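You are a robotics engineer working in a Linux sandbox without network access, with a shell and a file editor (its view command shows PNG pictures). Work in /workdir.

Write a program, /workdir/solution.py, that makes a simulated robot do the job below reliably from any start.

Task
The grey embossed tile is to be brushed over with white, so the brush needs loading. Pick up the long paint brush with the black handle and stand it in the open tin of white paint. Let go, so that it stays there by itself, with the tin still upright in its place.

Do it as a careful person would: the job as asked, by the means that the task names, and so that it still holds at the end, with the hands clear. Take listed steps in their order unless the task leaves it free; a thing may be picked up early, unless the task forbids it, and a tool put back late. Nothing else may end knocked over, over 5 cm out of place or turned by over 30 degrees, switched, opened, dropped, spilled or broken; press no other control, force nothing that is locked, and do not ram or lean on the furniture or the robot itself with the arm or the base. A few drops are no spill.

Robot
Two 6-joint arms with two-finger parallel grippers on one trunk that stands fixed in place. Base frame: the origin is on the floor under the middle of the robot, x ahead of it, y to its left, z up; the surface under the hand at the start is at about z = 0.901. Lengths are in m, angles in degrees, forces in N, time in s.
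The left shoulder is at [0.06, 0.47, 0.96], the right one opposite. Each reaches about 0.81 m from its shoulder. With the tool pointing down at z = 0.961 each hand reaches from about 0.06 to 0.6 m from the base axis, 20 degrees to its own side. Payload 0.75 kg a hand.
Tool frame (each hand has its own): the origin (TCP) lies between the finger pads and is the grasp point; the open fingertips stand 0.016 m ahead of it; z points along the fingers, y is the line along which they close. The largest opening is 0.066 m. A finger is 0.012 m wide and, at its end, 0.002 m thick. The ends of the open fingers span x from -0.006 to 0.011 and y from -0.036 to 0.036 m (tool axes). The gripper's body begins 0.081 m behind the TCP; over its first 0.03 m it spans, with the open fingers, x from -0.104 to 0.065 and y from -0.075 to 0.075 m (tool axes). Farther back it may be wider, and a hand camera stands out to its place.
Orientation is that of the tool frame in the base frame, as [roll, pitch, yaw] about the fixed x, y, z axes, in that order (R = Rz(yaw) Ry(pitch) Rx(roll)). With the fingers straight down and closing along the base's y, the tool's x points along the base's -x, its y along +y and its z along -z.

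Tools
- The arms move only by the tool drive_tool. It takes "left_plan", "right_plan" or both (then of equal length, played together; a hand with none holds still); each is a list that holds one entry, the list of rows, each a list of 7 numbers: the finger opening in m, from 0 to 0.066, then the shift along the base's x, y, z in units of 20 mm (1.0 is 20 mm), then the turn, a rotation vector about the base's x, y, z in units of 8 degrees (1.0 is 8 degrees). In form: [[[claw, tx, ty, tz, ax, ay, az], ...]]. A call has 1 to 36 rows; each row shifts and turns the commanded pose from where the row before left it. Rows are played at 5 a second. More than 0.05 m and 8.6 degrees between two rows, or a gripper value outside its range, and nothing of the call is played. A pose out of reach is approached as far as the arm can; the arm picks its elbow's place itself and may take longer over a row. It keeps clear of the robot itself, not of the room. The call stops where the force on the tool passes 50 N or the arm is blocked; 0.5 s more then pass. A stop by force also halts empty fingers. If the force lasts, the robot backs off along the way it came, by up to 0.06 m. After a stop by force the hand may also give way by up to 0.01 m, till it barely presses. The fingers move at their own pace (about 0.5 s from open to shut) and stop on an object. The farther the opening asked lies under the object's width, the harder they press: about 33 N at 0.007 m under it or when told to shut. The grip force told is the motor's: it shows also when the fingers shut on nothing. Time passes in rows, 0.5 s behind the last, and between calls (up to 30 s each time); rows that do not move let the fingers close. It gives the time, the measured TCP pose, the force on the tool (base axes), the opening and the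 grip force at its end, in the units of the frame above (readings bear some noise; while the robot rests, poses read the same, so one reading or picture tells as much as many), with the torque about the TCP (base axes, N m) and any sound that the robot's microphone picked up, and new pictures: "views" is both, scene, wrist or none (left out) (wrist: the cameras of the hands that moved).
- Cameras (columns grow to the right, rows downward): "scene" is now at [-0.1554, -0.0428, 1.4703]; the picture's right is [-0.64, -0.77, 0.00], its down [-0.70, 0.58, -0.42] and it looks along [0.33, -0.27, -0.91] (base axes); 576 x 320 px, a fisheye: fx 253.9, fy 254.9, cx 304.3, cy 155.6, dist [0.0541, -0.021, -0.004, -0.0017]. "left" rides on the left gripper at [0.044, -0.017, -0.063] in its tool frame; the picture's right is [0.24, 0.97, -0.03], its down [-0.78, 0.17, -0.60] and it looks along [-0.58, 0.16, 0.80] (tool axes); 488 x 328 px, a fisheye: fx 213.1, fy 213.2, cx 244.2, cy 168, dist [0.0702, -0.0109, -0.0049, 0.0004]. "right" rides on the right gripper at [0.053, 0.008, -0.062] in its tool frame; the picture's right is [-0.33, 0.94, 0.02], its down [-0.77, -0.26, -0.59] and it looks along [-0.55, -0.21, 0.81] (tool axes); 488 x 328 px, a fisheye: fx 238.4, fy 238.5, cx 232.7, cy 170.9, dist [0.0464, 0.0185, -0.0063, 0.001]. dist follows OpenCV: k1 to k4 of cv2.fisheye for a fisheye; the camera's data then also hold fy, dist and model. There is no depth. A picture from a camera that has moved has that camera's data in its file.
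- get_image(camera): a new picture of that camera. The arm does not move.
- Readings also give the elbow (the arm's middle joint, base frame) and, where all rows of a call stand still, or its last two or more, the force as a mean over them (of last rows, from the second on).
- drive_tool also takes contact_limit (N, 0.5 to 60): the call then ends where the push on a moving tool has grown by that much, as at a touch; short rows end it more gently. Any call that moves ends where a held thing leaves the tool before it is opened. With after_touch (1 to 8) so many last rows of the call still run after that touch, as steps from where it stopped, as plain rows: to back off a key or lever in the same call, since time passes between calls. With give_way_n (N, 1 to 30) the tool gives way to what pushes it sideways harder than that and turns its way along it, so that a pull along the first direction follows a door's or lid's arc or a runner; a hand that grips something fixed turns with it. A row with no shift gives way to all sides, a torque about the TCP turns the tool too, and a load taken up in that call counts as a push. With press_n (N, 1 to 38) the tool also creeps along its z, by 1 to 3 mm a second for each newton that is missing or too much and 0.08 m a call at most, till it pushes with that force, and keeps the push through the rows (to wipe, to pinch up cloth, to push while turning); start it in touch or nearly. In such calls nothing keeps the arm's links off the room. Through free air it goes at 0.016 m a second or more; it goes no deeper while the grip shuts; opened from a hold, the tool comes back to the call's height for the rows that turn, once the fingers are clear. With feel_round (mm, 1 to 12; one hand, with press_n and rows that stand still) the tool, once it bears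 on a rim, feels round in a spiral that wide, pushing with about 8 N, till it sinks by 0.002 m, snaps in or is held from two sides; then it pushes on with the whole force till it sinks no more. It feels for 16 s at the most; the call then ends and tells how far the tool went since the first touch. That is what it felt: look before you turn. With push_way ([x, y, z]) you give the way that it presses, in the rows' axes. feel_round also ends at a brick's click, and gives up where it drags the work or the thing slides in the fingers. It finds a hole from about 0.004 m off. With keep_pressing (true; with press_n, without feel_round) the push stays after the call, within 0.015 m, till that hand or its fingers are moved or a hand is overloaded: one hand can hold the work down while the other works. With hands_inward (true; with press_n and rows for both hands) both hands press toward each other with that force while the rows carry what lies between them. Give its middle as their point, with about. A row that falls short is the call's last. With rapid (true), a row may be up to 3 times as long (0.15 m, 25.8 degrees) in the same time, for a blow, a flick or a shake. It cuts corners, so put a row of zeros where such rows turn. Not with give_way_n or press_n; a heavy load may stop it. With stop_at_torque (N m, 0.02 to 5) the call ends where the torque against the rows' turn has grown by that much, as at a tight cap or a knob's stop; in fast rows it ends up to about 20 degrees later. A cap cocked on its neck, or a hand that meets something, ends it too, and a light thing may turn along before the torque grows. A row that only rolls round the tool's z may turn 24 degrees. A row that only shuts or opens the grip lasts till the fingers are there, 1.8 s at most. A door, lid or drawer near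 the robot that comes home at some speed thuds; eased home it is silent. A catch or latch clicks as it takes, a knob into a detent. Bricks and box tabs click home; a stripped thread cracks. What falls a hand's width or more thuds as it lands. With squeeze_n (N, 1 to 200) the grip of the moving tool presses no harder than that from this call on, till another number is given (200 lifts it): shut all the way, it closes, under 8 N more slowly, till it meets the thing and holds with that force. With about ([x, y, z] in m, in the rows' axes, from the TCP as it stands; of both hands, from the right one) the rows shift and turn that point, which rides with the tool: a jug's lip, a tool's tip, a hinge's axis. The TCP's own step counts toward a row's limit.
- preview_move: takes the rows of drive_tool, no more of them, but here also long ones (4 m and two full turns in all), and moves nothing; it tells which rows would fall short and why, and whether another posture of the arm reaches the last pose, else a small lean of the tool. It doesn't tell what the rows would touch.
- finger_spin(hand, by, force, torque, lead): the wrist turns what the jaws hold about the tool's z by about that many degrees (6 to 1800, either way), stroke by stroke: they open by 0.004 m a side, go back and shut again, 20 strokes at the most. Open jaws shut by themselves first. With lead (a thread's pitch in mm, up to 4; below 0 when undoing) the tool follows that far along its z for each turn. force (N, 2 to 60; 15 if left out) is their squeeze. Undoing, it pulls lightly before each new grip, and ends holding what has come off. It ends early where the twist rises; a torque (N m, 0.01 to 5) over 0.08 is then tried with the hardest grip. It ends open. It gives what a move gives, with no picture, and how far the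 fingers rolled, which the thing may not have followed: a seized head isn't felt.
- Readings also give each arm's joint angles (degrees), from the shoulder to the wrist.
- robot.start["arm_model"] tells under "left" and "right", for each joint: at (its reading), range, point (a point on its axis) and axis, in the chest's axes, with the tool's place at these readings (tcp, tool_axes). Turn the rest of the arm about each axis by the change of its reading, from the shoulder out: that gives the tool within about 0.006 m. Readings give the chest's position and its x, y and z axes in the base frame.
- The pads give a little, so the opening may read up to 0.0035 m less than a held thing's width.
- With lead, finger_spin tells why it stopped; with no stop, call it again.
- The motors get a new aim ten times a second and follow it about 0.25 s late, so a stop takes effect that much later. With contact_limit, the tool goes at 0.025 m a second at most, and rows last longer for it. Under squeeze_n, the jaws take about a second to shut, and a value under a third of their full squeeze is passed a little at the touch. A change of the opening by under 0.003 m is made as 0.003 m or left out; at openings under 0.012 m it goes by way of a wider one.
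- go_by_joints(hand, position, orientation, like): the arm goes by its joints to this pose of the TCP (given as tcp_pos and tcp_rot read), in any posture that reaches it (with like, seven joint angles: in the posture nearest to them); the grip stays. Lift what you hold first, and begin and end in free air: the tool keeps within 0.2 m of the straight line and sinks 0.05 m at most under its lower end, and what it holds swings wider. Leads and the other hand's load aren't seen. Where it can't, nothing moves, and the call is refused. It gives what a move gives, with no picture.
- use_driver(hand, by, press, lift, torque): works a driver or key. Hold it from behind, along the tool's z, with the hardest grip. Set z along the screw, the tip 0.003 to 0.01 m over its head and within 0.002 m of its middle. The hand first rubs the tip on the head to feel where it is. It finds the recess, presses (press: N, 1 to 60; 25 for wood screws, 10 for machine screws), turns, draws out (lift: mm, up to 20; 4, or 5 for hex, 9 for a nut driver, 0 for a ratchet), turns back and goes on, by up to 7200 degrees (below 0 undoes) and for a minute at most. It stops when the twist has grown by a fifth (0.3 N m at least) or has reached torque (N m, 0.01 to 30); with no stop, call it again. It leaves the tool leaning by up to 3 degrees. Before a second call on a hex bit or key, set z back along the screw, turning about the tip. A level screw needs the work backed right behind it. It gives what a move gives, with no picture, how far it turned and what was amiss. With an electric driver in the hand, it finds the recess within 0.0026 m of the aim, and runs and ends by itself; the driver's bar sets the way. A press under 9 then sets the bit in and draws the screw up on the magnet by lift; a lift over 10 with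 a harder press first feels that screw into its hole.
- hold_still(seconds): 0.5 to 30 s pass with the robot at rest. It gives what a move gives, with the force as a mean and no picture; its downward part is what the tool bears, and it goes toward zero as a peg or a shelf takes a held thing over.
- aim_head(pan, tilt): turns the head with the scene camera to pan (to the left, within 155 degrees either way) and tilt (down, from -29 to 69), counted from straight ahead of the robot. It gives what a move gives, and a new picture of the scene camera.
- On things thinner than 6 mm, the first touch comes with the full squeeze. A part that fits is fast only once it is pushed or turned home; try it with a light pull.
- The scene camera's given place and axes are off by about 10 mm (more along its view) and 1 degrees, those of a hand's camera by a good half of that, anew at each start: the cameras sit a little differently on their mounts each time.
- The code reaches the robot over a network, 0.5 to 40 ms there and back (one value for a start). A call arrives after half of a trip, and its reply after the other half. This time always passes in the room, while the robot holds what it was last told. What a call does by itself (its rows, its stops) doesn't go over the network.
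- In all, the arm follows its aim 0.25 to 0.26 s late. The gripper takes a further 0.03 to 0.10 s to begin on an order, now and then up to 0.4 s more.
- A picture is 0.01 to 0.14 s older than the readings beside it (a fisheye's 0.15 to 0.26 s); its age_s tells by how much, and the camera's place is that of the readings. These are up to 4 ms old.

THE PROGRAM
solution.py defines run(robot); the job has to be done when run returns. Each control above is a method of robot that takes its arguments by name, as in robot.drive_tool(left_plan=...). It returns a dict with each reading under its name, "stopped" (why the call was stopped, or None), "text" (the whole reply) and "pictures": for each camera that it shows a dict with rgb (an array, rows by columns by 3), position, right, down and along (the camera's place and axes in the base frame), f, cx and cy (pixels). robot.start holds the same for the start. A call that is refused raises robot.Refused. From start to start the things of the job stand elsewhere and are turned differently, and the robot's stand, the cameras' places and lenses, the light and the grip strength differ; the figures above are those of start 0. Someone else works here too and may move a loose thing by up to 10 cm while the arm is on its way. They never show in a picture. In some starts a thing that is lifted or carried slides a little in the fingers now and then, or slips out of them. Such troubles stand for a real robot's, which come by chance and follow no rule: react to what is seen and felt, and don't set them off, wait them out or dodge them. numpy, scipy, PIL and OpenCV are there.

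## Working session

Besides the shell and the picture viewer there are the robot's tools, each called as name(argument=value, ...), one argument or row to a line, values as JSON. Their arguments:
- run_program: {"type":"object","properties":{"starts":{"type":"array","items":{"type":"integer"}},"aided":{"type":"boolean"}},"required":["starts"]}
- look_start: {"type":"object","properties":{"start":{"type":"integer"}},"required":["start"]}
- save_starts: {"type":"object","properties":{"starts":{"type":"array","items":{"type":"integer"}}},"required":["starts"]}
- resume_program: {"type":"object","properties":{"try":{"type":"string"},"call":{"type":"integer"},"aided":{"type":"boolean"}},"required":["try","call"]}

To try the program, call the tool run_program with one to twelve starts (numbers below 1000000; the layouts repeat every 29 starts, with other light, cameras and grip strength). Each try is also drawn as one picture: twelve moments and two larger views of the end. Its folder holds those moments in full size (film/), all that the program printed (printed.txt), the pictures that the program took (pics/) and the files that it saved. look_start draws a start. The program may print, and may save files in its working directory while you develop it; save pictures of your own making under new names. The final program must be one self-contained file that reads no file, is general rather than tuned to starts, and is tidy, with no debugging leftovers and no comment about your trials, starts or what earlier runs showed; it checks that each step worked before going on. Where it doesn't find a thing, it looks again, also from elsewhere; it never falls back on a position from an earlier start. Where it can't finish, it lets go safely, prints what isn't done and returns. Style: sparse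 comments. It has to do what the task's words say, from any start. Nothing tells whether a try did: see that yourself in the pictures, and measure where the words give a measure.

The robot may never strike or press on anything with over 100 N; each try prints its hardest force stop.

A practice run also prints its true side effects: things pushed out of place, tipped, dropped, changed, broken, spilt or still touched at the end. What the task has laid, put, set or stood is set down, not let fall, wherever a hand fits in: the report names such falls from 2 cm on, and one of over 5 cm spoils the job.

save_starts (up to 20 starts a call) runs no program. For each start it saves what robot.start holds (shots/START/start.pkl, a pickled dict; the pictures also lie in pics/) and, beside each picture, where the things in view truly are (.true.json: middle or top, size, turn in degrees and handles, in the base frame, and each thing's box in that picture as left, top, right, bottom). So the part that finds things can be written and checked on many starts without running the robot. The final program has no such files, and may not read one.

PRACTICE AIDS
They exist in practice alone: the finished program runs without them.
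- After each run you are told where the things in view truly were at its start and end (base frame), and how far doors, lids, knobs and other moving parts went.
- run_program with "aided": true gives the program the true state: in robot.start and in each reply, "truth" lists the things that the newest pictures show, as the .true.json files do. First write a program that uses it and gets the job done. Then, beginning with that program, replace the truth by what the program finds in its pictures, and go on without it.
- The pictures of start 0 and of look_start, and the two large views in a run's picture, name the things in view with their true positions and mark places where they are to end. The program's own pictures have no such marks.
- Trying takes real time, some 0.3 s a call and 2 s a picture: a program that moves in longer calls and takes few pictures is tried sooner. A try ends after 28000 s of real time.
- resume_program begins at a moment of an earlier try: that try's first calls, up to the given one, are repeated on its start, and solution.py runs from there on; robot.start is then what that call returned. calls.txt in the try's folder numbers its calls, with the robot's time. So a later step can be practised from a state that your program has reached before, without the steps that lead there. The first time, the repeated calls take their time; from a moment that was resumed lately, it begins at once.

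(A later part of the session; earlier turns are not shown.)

```bash
cd /workdir && cp dev/final.py solution.py && python -m py_compile solution.py && wc -l solution.py && sed -n 1,420p solution.py
```

```text
783 solution.py
"""Pick up the long black brush and stand it, bristles down, in the tin of white paint.

The right hand does the work. Its fingers hide the bristles from its own camera, so the
head camera and the left hand's camera guide the brush into the tin from two sides.
"""
from collections import namedtuple
from functools import partial
from itertools import product

import cv2
import numpy as np
from scipy.ndimage import map_coordinates
from scipy.spatial.transform import Rotation

DEG = np.pi / 180
UP = np.array([0.0, 0.0, 1.0])
TABLE = 0.901  # nominal; the grip goes by touch and the dip by heights seen against the tin

# Brush: half width and half thickness at stations counted from the bristle tip.
# Its frame lies at station GRIP, with x toward the bristles and y along their width.
BRISTLES, NECK, GRIP, LENGTH = 0.0375, 0.0755, 0.17, 0.289
STATIONS = np.array([0.0, BRISTLES, NECK, 0.085, 0.1, 0.115, 0.13, 0.155, 0.19, 0.24, LENGTH])
HALF_WIDTH = np.array([19.5, 17.0, 15.8, 13.8, 10.3, 8.3, 7.6, 6.9, 6.1, 5.0, 3.6]) / 1000
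HALF_THICK = np.array([3.0, 5.0, 7.4, 7.4, 7.4, 7.4, 7.3, 6.9, 6.1, 5.0, 3.6]) / 1000
HANDLE = np.geomspace(0.082, 0.28, 20)
HANDLE_WIDTH = np.interp(HANDLE, STATIONS, HALF_WIDTH)
BESIDE_HANDLE = np.outer([-1, 1], HANDLE_WIDTH + 0.014)

# Tin: its frame lies in the middle of its mouth, z up.
TIN_RADIUS, TIN_HEIGHT, MOUTH_RADIUS = 0.0435, 0.094, 0.0395
HOVER, ENTRY_DEPTH, FULL_DEPTH = 0.026, 0.012, 0.087
LEANS = (32, 30, 34, 28, 26, 36, 24, 22, 20, 18)  # best first: just short of resting on the rim

OPEN, AJAR, PAD_GIVE = 0.066, 0.046, 0.0007
FINGERTIP = np.array([0.0, 0.0, 0.016])
HAND_HULL = np.array(
    [(x, side * y, z) for y, z in ((0.026, 0.016), (0.042, -0.016), (0.058, -0.048))
     for x in (-0.01, 0.01) for side in (-1, 1)]
    + list(product(np.linspace(-0.104, 0.065, 5), np.linspace(-0.075, 0.075, 5), (-0.081, -0.111))))

# Grasps as (shift toward the bristles, pitch, roll, yaw), best first. The pitch of a dipping grasp
# lets a level hand hold the brush at its lean; a fetching grasp only moves it to a better place.
DIPPING_GRASPS = sorted(
    product((0, -0.012, 0.012, 0.02), (30, 25, 20), (0, 7, -7, 14, -14), (0, 8, -8)),
    key=lambda g: np.linalg.norm(np.subtract(g, (0, 30, 0, 0)) / (0.012, 7, 9, 5)))
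FETCHING_GRASPS = sorted(
    product((0, 0.03, -0.02, 0.055, -0.04), (0, 12, -12, 25, -25), range(-32, 33, 4), (0, 8, -8)),
    key=lambda g: np.linalg.norm(np.divide(g, (0.03, 15, 5, 5))))

HEAD_AIMS = ((-10, 45), (-30, 55), (15, 55), (-10, 68))
ATTEMPTS = 14

Pose = namedtuple("Pose", "p R")
Fit = namedtuple("Fit", "pose score")


class Setback(Exception):
    """A step did not work, but may on another attempt."""


class NotFound(Exception):
    """A thing shows in none of the views."""


# Geometry

def unit(v):
    return v / (np.linalg.norm(v, axis=-1, keepdims=True) + 1e-12)


def azimuth(v):
    return np.arctan2(v[1], v[0])


def turn(vector):
    return Rotation.from_rotvec(vector).as_matrix()


def turn_between(start, end):
    return Rotation.from_matrix(end @ start.T).as_rotvec()


def rx(a):
    return np.array([[1, 0, 0], [0, np.cos(a), -np.sin(a)], [0, np.sin(a), np.cos(a)]])


def ry(a):
    return np.array([[np.cos(a), 0, np.sin(a)], [0, 1, 0], [-np.sin(a), 0, np.cos(a)]])


def rz(a):
    return np.array([[np.cos(a), -np.sin(a), 0], [np.sin(a), np.cos(a), 0], [0, 0, 1]])


def pointing(heading, pitch, roll=0.0):
    """Tool axes with the fingers raised by pitch from straight down toward the heading."""
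    return rz(heading) @ rx(roll) @ ry(np.pi - pitch)


def camera_up(heading, pitch):
    return pointing(heading, pitch) @ rz(np.pi)


def chain(a, b):
    return Pose(a.p + a.R @ b.p, a.R @ b.R)


def inverse(a):
    return Pose(-a.R.T @ a.p, a.R.T)


def shifted(a, by):
    return Pose(a.p + by, a.R)


def rolled(a, degrees):
    return Pose(a.p, a.R @ rx(degrees * DEG))


def varied(pose, x):
    """The pose, shifted by x[..., :3] and turned by x[..., 3:] degrees in its own axes."""
    return Pose(pose.p + x[..., :3] @ pose.R.T, pose.R @ turn(x[..., 3:] * DEG))


def placed(poses, points):
    return poses.p[..., None, :] + points @ np.swapaxes(poses.R, -1, -2)


def circles(radii, depths, degrees):
    radii, depths, angles = np.broadcast_arrays(np.c_[radii], np.c_[depths], degrees * DEG)
    return np.stack([radii * np.cos(angles), radii * np.sin(angles), -depths], axis=-1)


def tip_of(brush):
    return brush.p + GRIP * brush.R[:, 0]


# Seeing

class View:
    """One fisheye picture; a correction moves its camera."""

    def __init__(self, picture, correction=None):
        axes = np.array([picture["right"], picture["down"], picture["along"]], float)
        self.camera = Pose(np.array(picture["position"], float), axes.T)
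        if correction:
            self.camera = chain(correction, self.camera)
        self.focal = np.array([picture["f"], picture["fy"]])
        self.centre = np.array([picture["cx"], picture["cy"]])
        self.dist = np.r_[np.array(picture["dist"])[::-1], 1.0]
        rgb = cv2.GaussianBlur(np.asarray(picture["rgb"], np.float32), (0, 0), 0.6)
        rgb += 0.1 * np.percentile(rgb, 80) + 0.1
        self.tone = np.log(rgb.mean(axis=2))
        self.redness = np.log(rgb[..., 0] / rgb[..., 2])
        self.blueness = np.log(rgb[..., 2] / rgb[..., 1])

    def project(self, points):
        c = (points - self.camera.p) @ self.camera.R
        r = np.hypot(c[..., 0], c[..., 1]) + 1e-9
        angle = np.minimum(np.arctan2(r, c[..., 2]), 1.3)
        scale = angle * np.polyval(self.dist, angle**2) / r
        return c[..., :2] * scale[..., None] * self.focal + self.centre

    def read(self, layer, pixels):
        """Values at these pixels; nan outside the picture or the lens circle."""
        values = map_coordinates(layer, [pixels[..., 1], pixels[..., 0]], order=1, cval=np.nan)
        off = (pixels - self.centre) / self.focal
        return np.where(np.hypot(off[..., 0], off[..., 1]) < 1.1, values, np.nan)

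    def sample(self, layer, poses, points):
        """Values at these points of a thing, for each of its poses."""
        values = self.read(layer, self.project(placed(poses, points.reshape(-1, 3))))
        return values.reshape(values.shape[:-1] + points.shape[:-1])

    def change_from(self, earlier):
        change = np.stack([self.tone - earlier.tone, 2 * (self.redness - earlier.redness)])
        return np.hypot(*(change - np.median(change, axis=(1, 2), keepdims=True)))


def evidence(contrasts, full):
    """Mean of the contrasts that are in view, each softly limited to 1 at about the full one."""
    count = np.maximum(np.isfinite(contrasts).sum(axis=-1), 0.4 * contrasts.shape[-1])
    return np.nansum(np.tanh(1.3 * contrasts / full), axis=-1) / count


def best(fits):
    return max(fits, key=lambda fit: fit.score)


def search(score, guess, spread, samples=4000, rounds=24, seed=0):
    """Evolve the best scoring pose within the spread of the guess."""
    rng = np.random.default_rng(seed)
    x = rng.uniform(-1, 1, (samples, 6))
    values = np.concatenate([score(varied(guess, part * spread)) for part in np.array_split(x, samples // 250)])
    for size in np.geomspace(0.3, 0.02, rounds):
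        kept = np.argsort(-values)[:40]
        parents, a, b = x[rng.choice(kept, (3, 300))]
        jitter = rng.normal(0, size, (300, 6)) * rng.uniform(0, 1, (300, 1))**2
        new = np.clip(parents + (a - b) * rng.uniform(0, 1, (300, 1)) + jitter, -1, 1)
        x, values = np.r_[x[kept], new], np.r_[values[kept], score(varied(guess, new * spread))]
    return Fit(varied(guess, x[np.argmax(values)] * spread), float(values.max()))


def brush_sides(view, poses, stations):
    """Pixels of the brush's two silhouette edges at these stations."""
    w, h = np.interp(stations, STATIONS, HALF_WIDTH), np.interp(stations, STATIONS, HALF_THICK)
    eye = np.einsum("...i,...ij->...j", view.camera.p - poses.p, poses.R)
    a, b = eye[..., 1:2] / w, eye[..., 2:3] / h
    facing, half = np.arctan2(b, a), np.arccos(1 / np.maximum(np.hypot(a, b), 1.01))
    along = np.broadcast_to(GRIP - stations, a.shape)
    return np.stack([view.project(placed(poses, np.stack([along, w * np.cos(t), h * np.sin(t)], axis=-1)))
                     for t in (facing - half, facing + half)])


def outline_score(view, poses):
    """Match of the brush's silhouette and of the borders between its parts."""
    def contrast(pixels, step):
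        outer, inner = view.read(view.tone, np.stack([pixels + step, pixels - step]))
        return outer - inner

    handle = brush_sides(view, poses, np.geomspace(0.079, 0.28, 24))
    across = handle - handle[::-1]
    outward = unit(across)
    # Taking off the wider step leaves true edges and cancels soft shadows.
    sharp = evidence(contrast(handle, outward) - 0.3 * contrast(handle, 3 * outward), 0.2)
    broad = evidence(contrast(handle, outward + 0.25 * across), 0.5)
    head = brush_sides(view, poses, np.linspace(0.006, 0.07, 8))
    head = evidence(np.abs(contrast(head, unit(head - head[::-1]))), 0.4)

    normal = poses.R[..., 2]
    face = shifted(poses, 0.005 * normal * np.sign(((view.camera.p - poses.p) * normal).sum(axis=-1, keepdims=True)))
    marks = np.array([[GRIP - s, y, 0] for s, y in [*product((NECK, BRISTLES), (-0.009, 0, 0.009)), (LENGTH, 0)]])
    borders = view.project(placed(face, marks))
    onward = view.project(placed(face, marks + [0.002, 0, 0])) - borders
    neck, bristles, end = (evidence(c, 0.6) for c in np.split(contrast(borders, onward + unit(onward)), [3, 6], -1))
    return (0.4 * sharp + 0.25 * broad + 0.1 * head).mean(axis=0) + 0.13 * neck + 0.07 * bristles - 0.05 * end


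def on_brush(stations, y):
    return np.stack(np.broadcast_arrays(GRIP - np.array(stations), y, 0.002), axis=-1)


def unevenness(view, poses):
    """How much the ground differs on the handle's two sides, as it does along the edge of some other thing."""
    return evidence(np.array([1, -1]) @ view.sample(view.redness, poses, on_brush(HANDLE, BESIDE_HANDLE)), 0.16)**2


def lying_score(view, poses):
    """Match of the brush from afar: a dark handle and a bright ferrule."""
    def at(stations, y):
        return view.sample(view.tone, poses, on_brush(stations, y))

    handle = np.array([0.4, 0.4, 0.2]) @ np.sort(at(HANDLE, np.outer([-0.6, 0, 0.6], HANDLE_WIDTH)), axis=-2)
    dark = evidence(at(HANDLE, BESIDE_HANDLE).min(axis=-2) - handle, 0.6)
    ferrule = at([0.061, 0.065, 0.07], np.c_[[-0.008, 0, 0.008]]).mean(axis=-1)
    step = evidence(ferrule - at(0.082, [-0.008, 0, 0.008]), 1.2)
    ground = at([0.055, 0.065, 0.075], np.c_[[-0.027, 0.027]]).max(axis=-2)
    gleam = evidence(ferrule.mean(axis=-1, keepdims=True) - ground, 0.33)
    return 0.55 * dark + 0.25 * step + 0.2 * gleam - 0.25 * unevenness(view, poses)


def edgewise_score(view, poses):
    """Match of the brush on its narrow side, where the ferrule does not gleam."""
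    return 0.8 * outline_score(view, rolled(poses, 90)) - 0.2 * unevenness(view, poses)


def dark_strokes(view, count):
    """Middles and directions of the most handle-like strokes on the table."""
    size, middle = 440, np.array([0.45, -0.1, TABLE + 0.008])
    axis = (np.arange(size) - size / 2) * 0.003
    x, y = np.meshgrid(axis, axis)
    plan = view.read(view.tone, view.project(middle + np.stack([x, y, 0 * x], axis=-1)))
    plan = np.where((np.abs(x) < 0.42) & np.isfinite(plan), plan, -999).astype(np.float32)
    strokes = []
    for degrees in np.arange(0, 180, 2.5):
        warp = cv2.getRotationMatrix2D((size / 2, size / 2), degrees, 1)
        tone = cv2.blur(cv2.warpAffine(plan, warp, (size, size), borderValue=-999), (3, 3))
        dark = np.minimum(np.roll(tone, 5, axis=0), np.roll(tone, -5, axis=0)) - tone
        dark[cv2.erode(tone, np.ones((3, 3))) < 0] = -1
        dark = cv2.blur(np.clip(dark, -0.3, 0.5), (61, 1))
        R = rz(degrees * DEG)
        for _ in range(3):
            _, value, _, spot = cv2.minMaxLoc(dark)
            cv2.ellipse(dark, spot, (40, 10), 0, 0, 360, -1, -1)
            strokes.append(Fit(Pose(middle + R @ [axis[spot[0]], axis[spot[1]], 0], R), value))
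    kept = []
    for stroke, _ in sorted(strokes, key=lambda fit: -fit.score):
        if all(np.linalg.norm(stroke.p - other.p) > 0.05 for other in kept):
            kept.append(stroke)
    return kept[:count]


def brush_fits(view, score):
    guesses = [chain(stroke, Pose(0.015 * way[:, 0], way))
               for stroke in dark_strokes(view, 10) for way in (rz(0), rz(np.pi))]
    return [search(partial(score, view), guess, [0.06, 0.008, 0, 0, 0, 5], 1000, 8) for guess in guesses]


def held_fit(views, expected, roll):
    """The held brush in two views, the poorer of which counts double. It may have swung in the fingers."""
    def score(poses):
        a, b = (outline_score(view, rolled(poses, roll)) for view in views)
        return (a + b + np.minimum(a, b)) / 3

    spreads = [[0.015, 0.015, 0.015, 0, 8, 5]] + 2 * [[0.03, 0.08, 0.04, 0, 7, 8], [0.035, 0.08, 0.045, 0, 32, 12]]
    rough = best(search(score, expected, spread, 6000, seed=k) for k, spread in enumerate(spreads))
    return best([rough, search(score, rough.pose, [0.015, 0.008, 0.008, 0, 3, 3])])


def far_tin_score(view, poses):
    """Match of the open tin from afar: a light rim over a purple, a pale and a yellow band."""
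    rim = np.diff(view.sample(view.tone, poses, circles([0.032, 0.043, 0.054], [0], np.arange(0, 360, 20))), axis=-2)
    wall = circles([0.042], [0.011, 0.032, 0.055, 0.077], np.linspace(135, 225, 9))
    tone, blue = (np.diff(view.sample(layer, poses, wall), axis=-2) for layer in (view.tone, view.blueness))
    marks = np.concatenate([evidence(rim, np.c_[[0.3, -0.12]]), evidence(tone, np.c_[[-0.3, 0.3, -0.3]]),
                            evidence(blue, np.c_[[0.06, -0.06, -0.12]])], axis=-1)
    return np.sort(marks, axis=-1) @ np.linspace(0.2, 0.05, 8)


def near_tin_score(view, poses):
    """Match of the tin from near: a dark ring inside the light rim, a dark seam at the foot, and white paint."""
    def at(radii, depths, degrees):
        return np.moveaxis(view.sample(view.tone, poses, circles(radii, depths, facing + degrees)), -2, 0)

    facing = azimuth(view.camera.p - poses.p.reshape(-1, 3).mean(axis=0)) / DEG
    hollow, ring, rim = at(MOUTH_RADIUS + np.array([-0.005, 0, 0.004]), [0], np.arange(0, 360, 10))
    wall, seam, ground = at([TIN_RADIUS], TIN_HEIGHT + np.array([-0.01, -0.002, 0.006]), np.linspace(-60, 60, 12))
    lining, paint = at([0.04, 0.02], [0.012, 0.04], np.linspace(130, 230, 7))
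    return (0.3 * evidence(np.minimum(hollow, rim) - ring, 0.06) + 0.35 * evidence(rim - ring, 0.12)
            + 0.25 * evidence(np.minimum(wall, ground) - seam, 0.06) + 0.1 * evidence(paint - lining, 0.3))


def spot_tin(view):
    x, y = np.meshgrid(np.arange(0.25, 0.9, 0.006), np.arange(-0.55, 0.55, 0.006))
    mouths = np.c_[x.ravel(), y.ravel(), np.full(x.size, TABLE + TIN_HEIGHT)]
    score = partial(far_tin_score, view)
    likely = mouths[np.argsort(-score(Pose(mouths, np.eye(3))))[:5]]
    return best(search(score, Pose(mouth, np.eye(3)), [0.008, 0.008, 0, 0, 0, 0], 500, 3) for mouth in likely)


def standing_score(views, earlier, tin):
    """How clearly all views show a new rod that leans in the tin; paint changes the brush's colour."""
    heading, lean, aside, behind = np.array(
        list(product(range(0, 360, 2), range(26, 52), (-0.008, 0, 0.008), (0.022, 0.03)))).T
    R = Rotation.from_euler("ZY", np.c_[heading, 90 - lean], degrees=True).as_matrix()
    crossing = tin.p - behind[:, None] * unit(R[..., 0] * [1, 1, 0]) + aside[:, None] * R[..., 1]
    scores = []
    for view, before in zip(views, earlier):
        change = view.change_from(before)
        sides = brush_sides(view, Pose(crossing - (GRIP - 0.11) * R[..., 0], R), np.linspace(0.13, 0.28, 14))
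        beside = view.read(change, sides + 3 * unit(sides - sides[::-1])).max(axis=0)
        scores.append(evidence(view.read(change, sides.mean(axis=0)) - beside, 0.15))
    return float(np.min(scores, axis=0).max())


# Moving

class Arm:
    """One arm: its latest readings, its kinematics and its ways of moving."""

    UPPER, FORE, HAND, CRANK = 0.3059, 0.3, 0.2, 11.27 * DEG
    STRETCH = 0.59  # shoulder to wrist; a straighter arm moves badly
    STIFFNESS = 4000  # N per m

    def __init__(self, robot, side):
        self.robot, self.side, self.opening = robot, side, OPEN
        model = robot.start["arm_model"][side]
        self.shoulder = np.add(robot.start["chest position"], model["point"][1])
        self.low, self.high = (np.delete(model["range"], 2, axis=0) + [3, -3]).T * DEG
        self.note(robot.start)

    def note(self, reply):
        angles = Rotation.from_euler("xyz", reply[self.side + "_tcp_rot"], degrees=True)
        self.pose = Pose(np.array(reply[self.side + "_tcp_pos"]), angles.as_matrix())
        self.roll = reply[self.side + "_joint angles"][6] * (DEG if self.side == "right" else -DEG)
        self.support = reply[self.side + "_ft_force"][2]
        self.width = reply[self.side + "_gripper_width"]
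        self.holding = self.opening == 0 and self.width > 0.005

    def picture(self):
        return self.robot.get_image(camera=self.side)["pictures"][self.side]

    def wrist(self, pose):
        return pose.p - self.HAND * pose.R[:, 2] - self.shoulder

    def pose_at(self, q):
        upper, fore = rz(q[0]) @ ry(q[1] + self.CRANK), rz(q[0]) @ ry(q[1] + q[2])
        R = fore @ rz(q[3]) @ ry(q[4]) @ rz(q[5])
        return Pose(self.shoulder + (self.UPPER * upper + self.FORE * fore + self.HAND * R)[:, 2], R)

    def joints_for(self, pose):
        wrist = self.wrist(pose)
        bend = np.arccos(np.clip((wrist @ wrist - self.UPPER**2 - self.FORE**2) / (2 * self.UPPER * self.FORE), -1, 1))
        lean = np.arccos(unit(wrist)[2]) - np.arctan2(self.FORE * np.sin(bend), self.UPPER + self.FORE * np.cos(bend))
        W = (rz(azimuth(wrist)) @ ry(lean + bend)).T @ pose.R
        return np.array([azimuth(wrist), lean - self.CRANK, bend + self.CRANK,
                         azimuth(W[:, 2]), np.arccos(np.clip(W[2, 2], -1, 1)), np.arctan2(W[2, 1], -W[2, 0])])

    def reaches(self, pose, stretch=STRETCH):
        if np.linalg.norm(self.wrist(pose)) > stretch:
            return False
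        q = self.joints_for(pose)
        return bool(np.all((self.low < q) & (q < self.high)))

    def drawn_in(self, pose, stretch=STRETCH):
        """The pose, moved level toward the shoulder until it is within reach."""
        wrist = self.wrist(pose)
        excess = np.hypot(*wrist[:2]) - np.sqrt(max(stretch**2 - wrist[2]**2, 0.01))
        return shifted(pose, -max(excess, 0) * unit(wrist * [1, 1, 0]))

    def play(self, poses):
        """Drive through the poses. Rows count from the measured pose, so a repeat takes out the sag."""
        rows = [[self.opening, *((b.p - a.p) / 0.02).tolist(), *(turn_between(a.R, b.R) / (8 * DEG)).tolist()]
                for a, b in zip([self.pose] + poses, poses + poses[-1:])]
        for first in range(0, len(rows), 36):
            reply = self.robot.drive_tool(**{self.side + "_plan": [rows[first:first + 36]]})
            self.note(reply)
            if reply["stopped"]:
                raise Setback(reply["stopped"].split(";")[0])
```

```bash
cd /workdir && sed -n 420,800p dev/final.py
```

```text
    def glide(self, goal, step=0.02):
        start, spin = self.pose, turn_between(self.pose.R, goal.R)
        count = int(max(np.linalg.norm(goal.p - start.p) / step, np.linalg.norm(spin) / (5 * DEG))) + 1
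        shares = np.arange(1, count + 1) / count
        self.play([Pose(start.p + k * (goal.p - start.p), turn(k * spin) @ start.R) for k in shares])

    def settle(self, goal):
        for _ in range(4):
            self.glide(goal, 0.008)
            if np.linalg.norm(goal.p - self.pose.p) < 0.004 or self.support > 20:
                break

    def swing(self, goal, like=None):
        """Go by the joints. With like, the last joint ends on the same side of its stop as in that pose."""
        start, end = self.joints_for(self.pose), self.joints_for(goal)
        start[5] = np.unwrap([self.roll, start[5]])[1]
        if like:
            end[5] = np.unwrap([self.joints_for(like)[5], end[5]])[1]
        path = [self.pose_at(q) for q in np.linspace(start, np.clip(end, self.low, self.high), 400)]
        rows = np.cumsum([max(np.linalg.norm(b.p - a.p) / 0.03, np.linalg.norm(turn_between(a.R, b.R)) / (6.8 * DEG))
                          for a, b in zip(path[:1] + path, path)])
        self.play([path[k] for k in np.flatnonzero(np.diff(rows // 1))] + path[-1:])

    def set_opening(self, opening):
        self.opening = opening
        self.play([self.pose] * 3)

    def touch_table(self):
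        """Sink until the hand stalls under a load (joint friction gives only one of the two), then ease off."""
        stalls = 0
        for _ in range(30):
            height = self.pose.p[2]
            self.play([shifted(self.pose, -0.003 * UP)])
            stalls = stalls + 1 if height - self.pose.p[2] < 0.0006 else 0
            if self.support > (16, 9.5, 7)[min(stalls, 2)] or stalls > 8:
                if self.support > 14:
                    self.play([shifted(self.pose, (self.support - 10) / self.STIFFNESS * UP)])
                return
        raise Setback("the fingers found no table")

    def rise(self):
        for height, stretch in ((0.08, 0.6), (0.17, 0.595), (0.29, 0.56)):
            if self.pose.p[2] < TABLE + height - 0.02:
                self.glide(self.drawn_in(Pose(np.r_[self.pose.p[:2], TABLE + height], self.pose.R), stretch))

    def park(self):
        self.opening = OPEN
        self.swing(Pose(self.shoulder + [0.22, 0, 0.26], pointing(0, 0)))


# The job

class Job:
    def __init__(self, robot):
        self.robot = robot
        self.hand, self.helper = Arm(robot, "right"), Arm(robot, "left")
        self.tin = None          # as the head camera places it
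        self.aim = None          # the head's pan and tilt that show the tin
        self.correction = None   # makes the helper's camera agree about the tin
        self.earlier = None      # both views of the tin without the brush
        self.first_place = None  # where the brush lay at first: free table
        self.held = None         # the brush in the tool frame, while nothing else bears it
        self.offset = None       # from the hand's reading to where the cameras see it
        self.bearing = None      # the hand's heading at the tin

    def head_view(self, aim):
        return View(self.robot.aim_head(pan=aim[0], tilt=aim[1])["pictures"]["scene"])

    def tin_views(self):
        """Both views of the tin, which is found anew if it no longer stands in its place."""
        head = self.head_view(self.aim)
        if far_tin_score(head, self.tin) < 0.42:
            return self.find_tin()
        return head, View(self.helper.picture(), self.correction)

    def helper_posts(self):
        """Poses from which the helper sees the tin between its fingers, across the head camera's line of sight."""
        lens = chain(inverse(self.helper.pose), View(self.helper.picture()).camera).p
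        for heading, distance in product((-80, -68, -56, -44), (0.35, 0.33)):
            R = camera_up(heading * DEG, 82 * DEG)
            pose = Pose(self.tin.p + [-0.015, 0, 0.075] - R @ (lens + distance * unit(FINGERTIP - lens)), R)
            if self.helper.reaches(pose, 0.57):
                yield pose

    def find_tin(self):
        """Find the tin with the head camera and then with the helper's. Gives both views."""
        for self.aim in HEAD_AIMS:
            head = self.head_view(self.aim)
            tin, score = spot_tin(head)
            if score > 0.48:
                break
        else:
            raise NotFound("the open tin of white paint is not to be seen")
        posted = self.tin is not None and np.linalg.norm(tin.p - self.tin.p) < 0.02
        self.tin = tin
        side = self.side_view() if posted else None
        if side is None:
            for post in self.helper_posts():
                self.helper.swing(post)
                side = self.side_view()
                if side:
                    break
            else:
                raise NotFound("the tin is not to be seen from near")
        return head, side

    def side_view(self):
        picture = self.helper.picture()
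        fit = search(partial(near_tin_score, View(picture)), self.tin, [0.12, 0.08, 0.05, 0, 0, 0], 36000)
        if fit.score < 0.22:
            return None
        self.correction = chain(self.tin, inverse(fit.pose))
        return View(picture, self.correction)

    def table_views(self):
        yield self.earlier[0]
        for aim in HEAD_AIMS[::-1]:
            yield self.head_view(aim)
        for heading in (65 * DEG, 25 * DEG):
            self.hand.swing(Pose(self.hand.shoulder + rz(heading) @ [0.3, 0, 0.3], pointing(heading, 5 * DEG)))
            yield View(self.hand.picture())

    def find_brush(self):
        """The first clear match, or else the best fair one within reach; the hand's camera has the last word."""
        views, fits = [], []
        for view in self.table_views():
            views.append(view)
            fits += brush_fits(view, lying_score)
            if best(fits).score > 0.64:
                return best(fits).pose
        for view in views:
            fits += brush_fits(view, edgewise_score)
        fits = [fit for fit in fits if fit.score > 0.53 and np.linalg.norm(fit.pose.p - self.hand.shoulder) < 0.7]
        if not fits:
            raise NotFound("the brush is to be seen neither in the tin nor on the table")
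        return best(fits).pose

    def look_closer(self, guess, spread):
        fit = search(partial(outline_score, View(self.hand.picture())), guess, spread, 10000)
        if fit.score < 0.33:
            raise Setback("the brush is no longer where it was seen")
        return Pose(fit.pose.p, rz(azimuth(fit.pose.R[:, 0])))

    def free_grasp(self, brush, tin, options, stretch):
        """The first of the grasps that is in reach and clear of the tin."""
        for along, pitch, roll, yaw in options:
            grasp = chain(brush, Pose(np.array([along, 0, 0.008]), pointing(yaw * DEG, pitch * DEG, roll * DEG)))
            x, y, z = (placed(grasp, HAND_HULL) - tin.p).T
            if np.maximum(np.hypot(x, y) - TIN_RADIUS, z).min() > 0.015 and self.hand.reaches(grasp, stretch):
                return grasp
        return None

    def plan_grasp(self, brush, tin):
        """A grasp, and whether it serves for dipping."""
        dipping = self.free_grasp(brush, tin, DIPPING_GRASPS, 0.58)
        grasp = dipping or self.free_grasp(brush, tin, FETCHING_GRASPS, 0.588)
        if grasp is None:
            raise Setback("the hand cannot get at the brush")
        return grasp, dipping is not None

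    def gripped_at(self):
        """How far from station GRIP toward the bristles the fingers are, told by the handle's taper."""
        return GRIP - np.interp((self.hand.width + PAD_GIVE) / 2, HALF_WIDTH[::-1], STATIONS[::-1])

    def grip(self):
        hand = self.hand
        hand.touch_table()
        # The lower finger of a rolled hand rises as it closes, so follow the table down.
        if abs(hand.pose.R[2, 1]) > 0.18:
            for opening in (0.037, 0.028, 0.02):
                hand.set_opening(opening)
                if hand.support < 11:
                    hand.touch_table()
        hand.set_opening(0.0)
        if not hand.holding:
            raise Setback("the fingers missed the handle")

    def pick_up(self, seen):
        """Grip the handle and lift it. Tells whether the grasp serves for dipping."""
        hand = self.hand
        grasp, _ = self.plan_grasp(seen, self.tin)
        for height in (0.29, 0.13):
            hand.swing(hand.drawn_in(chain(seen, Pose(height * UP, pointing(0, 0))), 0.575), like=grasp)
        brush = self.look_closer(seen, [0.08, 0.06, 0.02, 0, 5, 12])
        self.offset = np.clip(seen.p - brush.p, -0.04, 0.04) * [0.8, 0.8, 0]
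        tin = shifted(self.tin, -self.offset)
        grasp, _ = self.plan_grasp(brush, tin)
        hand.opening = AJAR
        hand.swing(hand.drawn_in(shifted(grasp, 0.05 * UP)))
        brush = self.look_closer(brush, [0.016, 0.02, 0.012, 0, 5, 7])
        grasp, for_dipping = self.plan_grasp(brush, tin)
        hand.settle(shifted(grasp, 0.022 * UP))
        self.look_closer(brush, [0.015, 0.012, 0.01, 0, 5, 5])
        self.grip()

        if for_dipping and abs(self.gripped_at()) > 0.024:
            brush = shifted(brush, -self.gripped_at() * brush.R[:, 0])
            hand.set_opening(AJAR)
            hand.settle(shifted(hand.pose, 0.025 * UP))
            grasp, for_dipping = self.plan_grasp(brush, tin)
            hand.settle(shifted(grasp, 0.022 * UP))
            self.grip()

        self.held = inverse(Pose(np.array([self.gripped_at(), 0, 0.008]), brush.R.T @ grasp.R))
        hand.rise()
        self.check_grip()
        return for_dipping

    def check_grip(self):
        if not self.hand.holding:
            raise Setback("the brush slipped out of the fingers")

    def lay_down(self):
        """Lay the brush at or near its first place, so that a dipping grasp is easy."""
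        hand = self.hand
        inward = unit((hand.shoulder - self.first_place.p) * [1, 1, 0])
        for shift, flip in product((0, 0.03, 0.06, 0.09), (0, np.pi)):
            place = Pose(self.first_place.p + shift * inward, self.first_place.R @ rz(flip))
            if self.free_grasp(place, self.tin, DIPPING_GRASPS[:1], 0.565):
                break
        pitch = np.clip(self.slant(), -26 * DEG, 34 * DEG)
        pose = chain(place, Pose(np.array([self.gripped_at(), 0, 0]), pointing(0, pitch)))
        hand.rise()
        hand.swing(hand.drawn_in(shifted(pose, 0.29 * UP), 0.56), like=pose)
        hand.swing(hand.drawn_in(shifted(pose, 0.14 * UP), 0.58))
        hand.settle(hand.drawn_in(shifted(pose, 0.05 * UP), 0.58))
        hand.touch_table()

    def slant(self):
        """The angle by which the held brush's bristles lead the fingers."""
        return np.arctan2(self.held.R[2, 0], -self.held.R[0, 0])

    def watch(self, views):
        """Measure how the brush is held. Gives its tip's place, counted from the middle of the tin's mouth."""
        self.check_grip()
        hand = self.hand.pose
        expected = chain(shifted(hand, self.offset), self.held)
        fit = held_fit(views, expected, 0)
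        brush, score = fit if fit.score > 0.56 else best([fit, held_fit(views, expected, 90)])
        if score < 0.42:
            raise Setback("the held brush is not clearly seen")
        fingers = brush.p + brush.R @ [self.gripped_at(), 0, 0.008]
        self.offset = fingers - hand.p
        self.held = chain(inverse(Pose(fingers, hand.R)), brush)
        return tip_of(brush) - self.tin.p

    def dip_options(self, depth):
        """Tool poses clear of the table that put the bristle tip this far below the rim, on its slanting way down."""
        for lean in LEANS:
            tip = self.tin.p + rz(self.bearing) @ [max(depth, 0) * np.tan(lean * DEG) / 2, 0, -depth]
            R = camera_up(self.bearing, (90 + lean) * DEG - self.slant())
            seen = Pose(tip - R @ tip_of(self.held), R)
            if placed(seen, HAND_HULL)[:, 2].min() > self.tin.p[2] - TIN_HEIGHT + 0.02:
                yield shifted(seen, -self.offset)

    def dip_pose(self, depth):
        for stretch, pose in product((0.59, 0.6), self.dip_options(depth)):
            if self.hand.reaches(pose, stretch):
                return pose
        raise Setback("the tin cannot be reached with the brush held like this")

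    def line_up(self):
        """Carry the brush to the tin and steer until its tip is seen right over the mouth."""
        hand = self.hand
        # Come with the wrist bent, and from beside the head camera's line of sight.
        self.bearing = max(azimuth(self.tin.p - hand.shoulder) + 20 * DEG, azimuth(self.tin.p) + 57 * DEG)
        R = camera_up(self.bearing, 91 * DEG)
        for short in (0.13, 0.05):
            tip = self.tin.p + rz(self.bearing) @ [-short, 0, 0.07]
            hand.swing(hand.drawn_in(Pose(tip - R @ tip_of(self.held) - self.offset, R), 0.575))
        self.watch(self.find_tin())
        # A straighter wrist reaches farther.
        for _ in range(4):
            if not any(hand.reaches(pose, 0.582) for pose in self.dip_options(FULL_DEPTH)):
                self.bearing -= 3 * DEG
        hand.settle(self.dip_pose(-2 * HOVER))
        self.watch(self.tin_views())
        for _ in range(4):
            hand.settle(self.dip_pose(-HOVER))
            if np.linalg.norm(self.watch(self.tin_views()) - HOVER * UP) < 0.01:
                return
        raise Setback("the brush does not stay lined up with the tin")

    def dip(self):
        hand = self.hand
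        entry, halfway, bottom = (self.dip_pose(depth) for depth in (ENTRY_DEPTH, 0.05, FULL_DEPTH))
        hand.settle(entry)
        if np.linalg.norm(self.watch(self.tin_views()) + ENTRY_DEPTH * UP) > 0.016:
            raise Setback("the bristles are not in the tin's mouth")
        hand.settle(halfway)
        self.check_grip()
        if np.linalg.norm(halfway.p - hand.pose.p) > 0.015:
            raise Setback("the brush does not go into the tin")
        self.held = None
        hand.glide(bottom, 0.008)

    def let_go(self):
        """Leave the brush in the tin or on the table, and take the hand out of the way."""
        hand = self.hand
        if self.held and hand.holding:
            self.lay_down()
        self.held = None
        if hand.pose.R[2, 0] > 0.6:
            # At the tin the handle leans toward the hand, so back off before rising.
            hand.set_opening(0.025)
            hand.set_opening(OPEN)
            for back, up in ((0.08, 0.035), (0.09, 0.09)):
                away = rz(azimuth(hand.pose.R[:, 2])) @ [-back, 0, up]
                hand.glide(hand.drawn_in(shifted(hand.pose, away)), 0.01)
        elif hand.opening < AJAR:
            hand.set_opening(AJAR)
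        hand.rise()
        hand.park()

    def is_done(self):
        if self.earlier is None:
            return False
        views = self.head_view(self.aim), View(self.helper.picture(), self.correction)
        upright = search(partial(far_tin_score, views[0]), self.tin, [0.03, 0.03, 0, 0, 0, 0], 1000, 4)
        return upright.score > 0.4 and standing_score(views, self.earlier, upright.pose) > 0.33

    def attempt(self):
        self.earlier = self.find_tin()
        brush = self.find_brush()
        self.first_place = self.first_place or brush
        if self.pick_up(brush):
            self.line_up()
            self.dip()

    def work(self):
        """Gives None once the job is seen to be done, else what stood in the way."""
        trouble = "the brush did not stay in the tin"
        for remaining in range(ATTEMPTS, -1, -1):
            try:
                if self.tin is None:
                    self.helper.park()
                self.let_go()
                if self.is_done():
                    return None
                if remaining:
                    self.attempt()
            except (Setback, self.robot.Refused) as setback:
                trouble = str(setback)
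                print(f"Setback: {trouble}.")
            except NotFound as missing:
                trouble = str(missing)
                if not self.held:  # else the hand may have been in the way
                    break
        return trouble


def run(robot):
    job = Job(robot)
    trouble = job.work()
    try:
        job.let_go()
        job.helper.park()
    except (Setback, robot.Refused) as setback:
        print(f"The hands could not be drawn back: {setback}.")
    if trouble:
        print(f"Not done: the brush has not been stood in the tin, because {trouble}.")
    else:
        print("The brush stands in the tin of white paint.")
```

run_program(
  starts=[200,201,202,203,204,205,206,207,208,209],
)

```text
start 200: the program ran to its end; ended at 207 s after 132 calls; force stops 0; side effects: none; picture: runs/020_start200/film.png
truly, at the start (base frame, m): long black brush middle [0.466, -0.152, 0.91], turned -92.0 degrees; white paint tin middle [0.564, -0.078, 0.949], turned -92.0 degrees; two-tier stand middle [1.255, -0.309, 1.052], turned 173.0 degrees; pillar candle middle [0.611, 0.531, 0.958], turned -59.0 degrees
truly, at the end (base frame, m): long black brush middle [0.54, -0.123, 1.024], turned 63.0 degrees; white paint tin middle [0.564, -0.078, 0.949], turned -92.0 degrees; two-tier stand middle [1.255, -0.309, 1.052], turned 173.0 degrees; pillar candle middle [0.611, 0.531, 0.958], turned -59.0 degrees
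Setback: the brush is no longer where it was seen.
The brush stands in the tin of white paint.

start 201: the program ran to its end; ended at 105 s after 59 calls; force stops 0; side effects: none; picture: runs/020_start201/film.png
truly, at the start (base frame, m): long black brush middle [0.462, -0.254, 0.904], turned 67.0 degrees; white paint tin middle [0.579, -0.011, 0.944], turned -96.0 degrees; two-tier stand middle [1.265, -0.173, 1.047], turned -104.0 degrees; wooden plaque middle [0.659, 0.411, 0.906], turned -156.0 degrees
truly, at the end (base frame, m): long black brush middle [0.553, -0.057, 1.02], turned 60.0 degrees; white paint tin middle [0.579, -0.011, 0.944], turned -96.0 degrees; two-tier stand middle [1.265, -0.173, 1.047], turned -104.0 degrees
The brush stands in the tin of white paint.

start 202: the program ran to its end; ended at 96 s after 51 calls; force stops 0; side effects: none; picture: runs/020_start202/film.png
truly, at the start (base frame, m): long black brush middle [0.378, -0.327, 0.907], turned -53.0 degrees; white paint tin middle [0.526, 0.017, 0.947], turned -89.0 degrees; two-tier stand middle [1.144, -0.137, 1.05], turned 129.0 degrees; pillar candle middle [0.532, 0.604, 0.958], turned -122.0 degrees; wooden plaque middle [0.631, 0.373, 0.909], turned -54.0 degrees
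truly, at the end (base frame, m): long black brush middle [0.503, -0.031, 1.023], turned 64.0 degrees; white paint tin middle [0.526, 0.017, 0.947], turned -89.0 degrees; two-tier stand middle [1.144, -0.137, 1.05], turned 129.0 degrees; glue bottle middle [0.502, -0.605, 0.987], turned -124.0 degrees; pillar candle middle [0.532, 0.604, 0.958], turned -122.0 degrees
The brush stands in the tin of white paint.

start 203: the program ran to its end; ended at 99 s after 49 calls; force stops 0; side effects: none; picture: runs/020_start203/film.png
truly, at the start (base frame, m): long black brush middle [0.396, -0.308, 0.909], turned 127.0 degrees; white paint tin middle [0.56, -0.033, 0.948], turned -94.0 degrees; two-tier stand middle [1.176, -0.157, 1.051], turned -15.0 degrees; pillar candle middle [0.621, 0.579, 0.964], turned -93.0 degrees
truly, at the end (base frame, m): long black brush middle [0.53, -0.073, 1.023], turned 55.0 degrees; white paint tin middle [0.56, -0.033, 0.948], turned -94.0 degrees; two-tier stand middle [1.176, -0.157, 1.051], turned -15.0 degrees; pillar candle middle [0.621, 0.579, 0.964], turned -93.0 degrees
The brush stands in the tin of white paint.

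start 204: the program ran to its end; ended at 116 s after 63 calls; force stops 0; side effects: none; picture: runs/020_start204/film.png
truly, at the start (base frame, m): long black brush middle [0.345, -0.261, 0.916], turned 106.0 degrees; white paint tin middle [0.571, -0.104, 0.955], turned -97.0 degrees; two-tier stand middle [1.229, -0.385, 1.058], turned 158.0 degrees; pillar candle middle [0.686, 0.512, 0.964], turned -52.0 degrees
truly, at the end (base frame, m): long black brush middle [0.541, -0.145, 1.03], turned 54.0 degrees; white paint tin middle [0.571, -0.104, 0.955], turned -97.0 degrees; two-tier stand middle [1.229, -0.385, 1.058], turned 158.0 degrees
The brush stands in the tin of white paint.

start 205: the program ran to its end; ended at 98 s after 53 calls; force stops 0; side effects: none; picture: runs/020_start205/film.png
truly, at the start (base frame, m): long black brush middle [0.337, -0.205, 0.901], turned -100.0 degrees; white paint tin middle [0.575, -0.027, 0.941], turned -87.0 degrees; two-tier stand middle [1.094, -0.161, 1.044], turned -102.0 degrees; pillar candle middle [0.568, 0.525, 0.957], turned -86.0 degrees
truly, at the end (base frame, m): long black brush middle [0.542, -0.069, 1.018], turned 56.0 degrees; white paint tin middle [0.575, -0.027, 0.941], turned -87.0 degrees; two-tier stand middle [1.094, -0.161, 1.044], turned -102.0 degrees; pillar candle middle [0.568, 0.525, 0.957], turned -86.0 degrees
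The brush stands in the tin of white paint.

start 206: the program ran to its end; ended at 98 s after 50 calls; force stops 0; side effects: none; picture: runs/020_start206/film.png
truly, at the start (base frame, m): long black brush middle [0.374, -0.322, 0.909], turned 65.0 degrees; white paint tin middle [0.579, -0.026, 0.948], turned -89.0 degrees; two-tier stand middle [1.167, -0.202, 1.051], turned 177.0 degrees; pillar candle middle [0.59, 0.515, 0.957], turned -84.0 degrees; lid middle [0.498, -0.548, 1.027], turned -14.0 degrees
truly, at the end (base frame, m): long black brush middle [0.546, -0.07, 1.027], turned 58.0 degrees; white paint tin middle [0.579, -0.026, 0.948], turned -89.0 degrees; two-tier stand middle [1.167, -0.202, 1.051], turned 177.0 degrees; lid middle [0.498, -0.548, 1.027], turned -14.0 degrees; stoneware jar middle [0.498, -0.548, 0.962], turned -14.0 degrees; pillar candle middle [0.59, 0.515, 0.957], turned -84.0 degrees
The brush stands in the tin of white paint.

start 207: the program ran to its end; ended at 127 s after 69 calls; force stops 0; side effects: none; picture: runs/020_start207/film.png
truly, at the start (base frame, m): long black brush middle [0.308, -0.247, 0.899], turned 86.0 degrees; white paint tin middle [0.522, -0.067, 0.938], turned -92.0 degrees; two-tier stand middle [1.067, -0.249, 1.041], turned 58.0 degrees; pillar candle middle [0.553, 0.513, 0.953], turned -90.0 degrees; wooden plaque middle [0.594, 0.315, 0.9], turned -42.0 degrees
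truly, at the end (base frame, m): long black brush middle [0.493, -0.121, 1.02], turned 62.0 degrees; white paint tin middle [0.522, -0.067, 0.938], turned -92.0 degrees; two-tier stand middle [1.067, -0.249, 1.041], turned 58.0 degrees; pillar candle middle [0.553, 0.513, 0.953], turned -90.0 degrees
Setback: the brush is no longer where it was seen.
The brush stands in the tin of white paint.

start 208: the program ran to its end; ended at 100 s after 54 calls; force stops 0; side effects: none; picture: runs/020_start208/film.png
truly, at the start (base frame, m): long black brush middle [0.32, -0.203, 0.9], turned 93.0 degrees; white paint tin middle [0.526, -0.014, 0.939], turned -89.0 degrees; two-tier stand middle [1.151, -0.078, 1.042], turned -126.0 degrees; pillar candle middle [0.5, 0.583, 0.95], turned -49.0 degrees; lid middle [0.505, -0.488, 1.018], turned 137.0 degrees; stoneware jar middle [0.505, -0.488, 0.953], turned 137.0 degrees
truly, at the end (base frame, m): long black brush middle [0.504, -0.062, 1.015], turned 64.0 degrees; white paint tin middle [0.526, -0.014, 0.939], turned -89.0 degrees; two-tier stand middle [1.151, -0.078, 1.042], turned -126.0 degrees; lid middle [0.505, -0.488, 1.018], turned 137.0 degrees; stoneware jar middle [0.505, -0.488, 0.953], turned 137.0 degrees; pillar candle middle [0.5, 0.583, 0.95], turned -49.0 degrees
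The brush stands in the tin of white paint.

start 209: the program ran to its end; ended at 97 s after 50 calls; force stops 0; side effects: none; picture: runs/020_start209/film.png
truly, at the start (base frame, m): long black brush middle [0.425, -0.266, 0.902], turned -52.0 degrees; white paint tin middle [0.569, 0.041, 0.941], turned -86.0 degrees; two-tier stand middle [1.158, 0.034, 1.044], turned -94.0 degrees; pillar candle middle [0.569, 0.646, 0.954], turned -34.0 degrees; wooden plaque middle [0.581, 0.417, 0.903], turned -83.0 degrees; lid middle [0.458, -0.58, 1.02], turned 13.0 degrees
truly, at the end (base frame, m): long black brush middle [0.554, -0.008, 1.017], turned 71.0 degrees; white paint tin middle [0.569, 0.041, 0.941], turned -86.0 degrees; two-tier stand middle [1.158, 0.034, 1.044], turned -94.0 degrees; lid middle [0.458, -0.58, 1.02], turned 13.0 degrees; stoneware jar middle [0.458, -0.58, 0.955], turned 13.0 degrees; pillar candle middle [0.569, 0.646, 0.954], turned -34.0 degrees; wooden plaque middle [0.581, 0.417, 0.903], turned -83.0 degrees
The brush stands in the tin of white paint.
```

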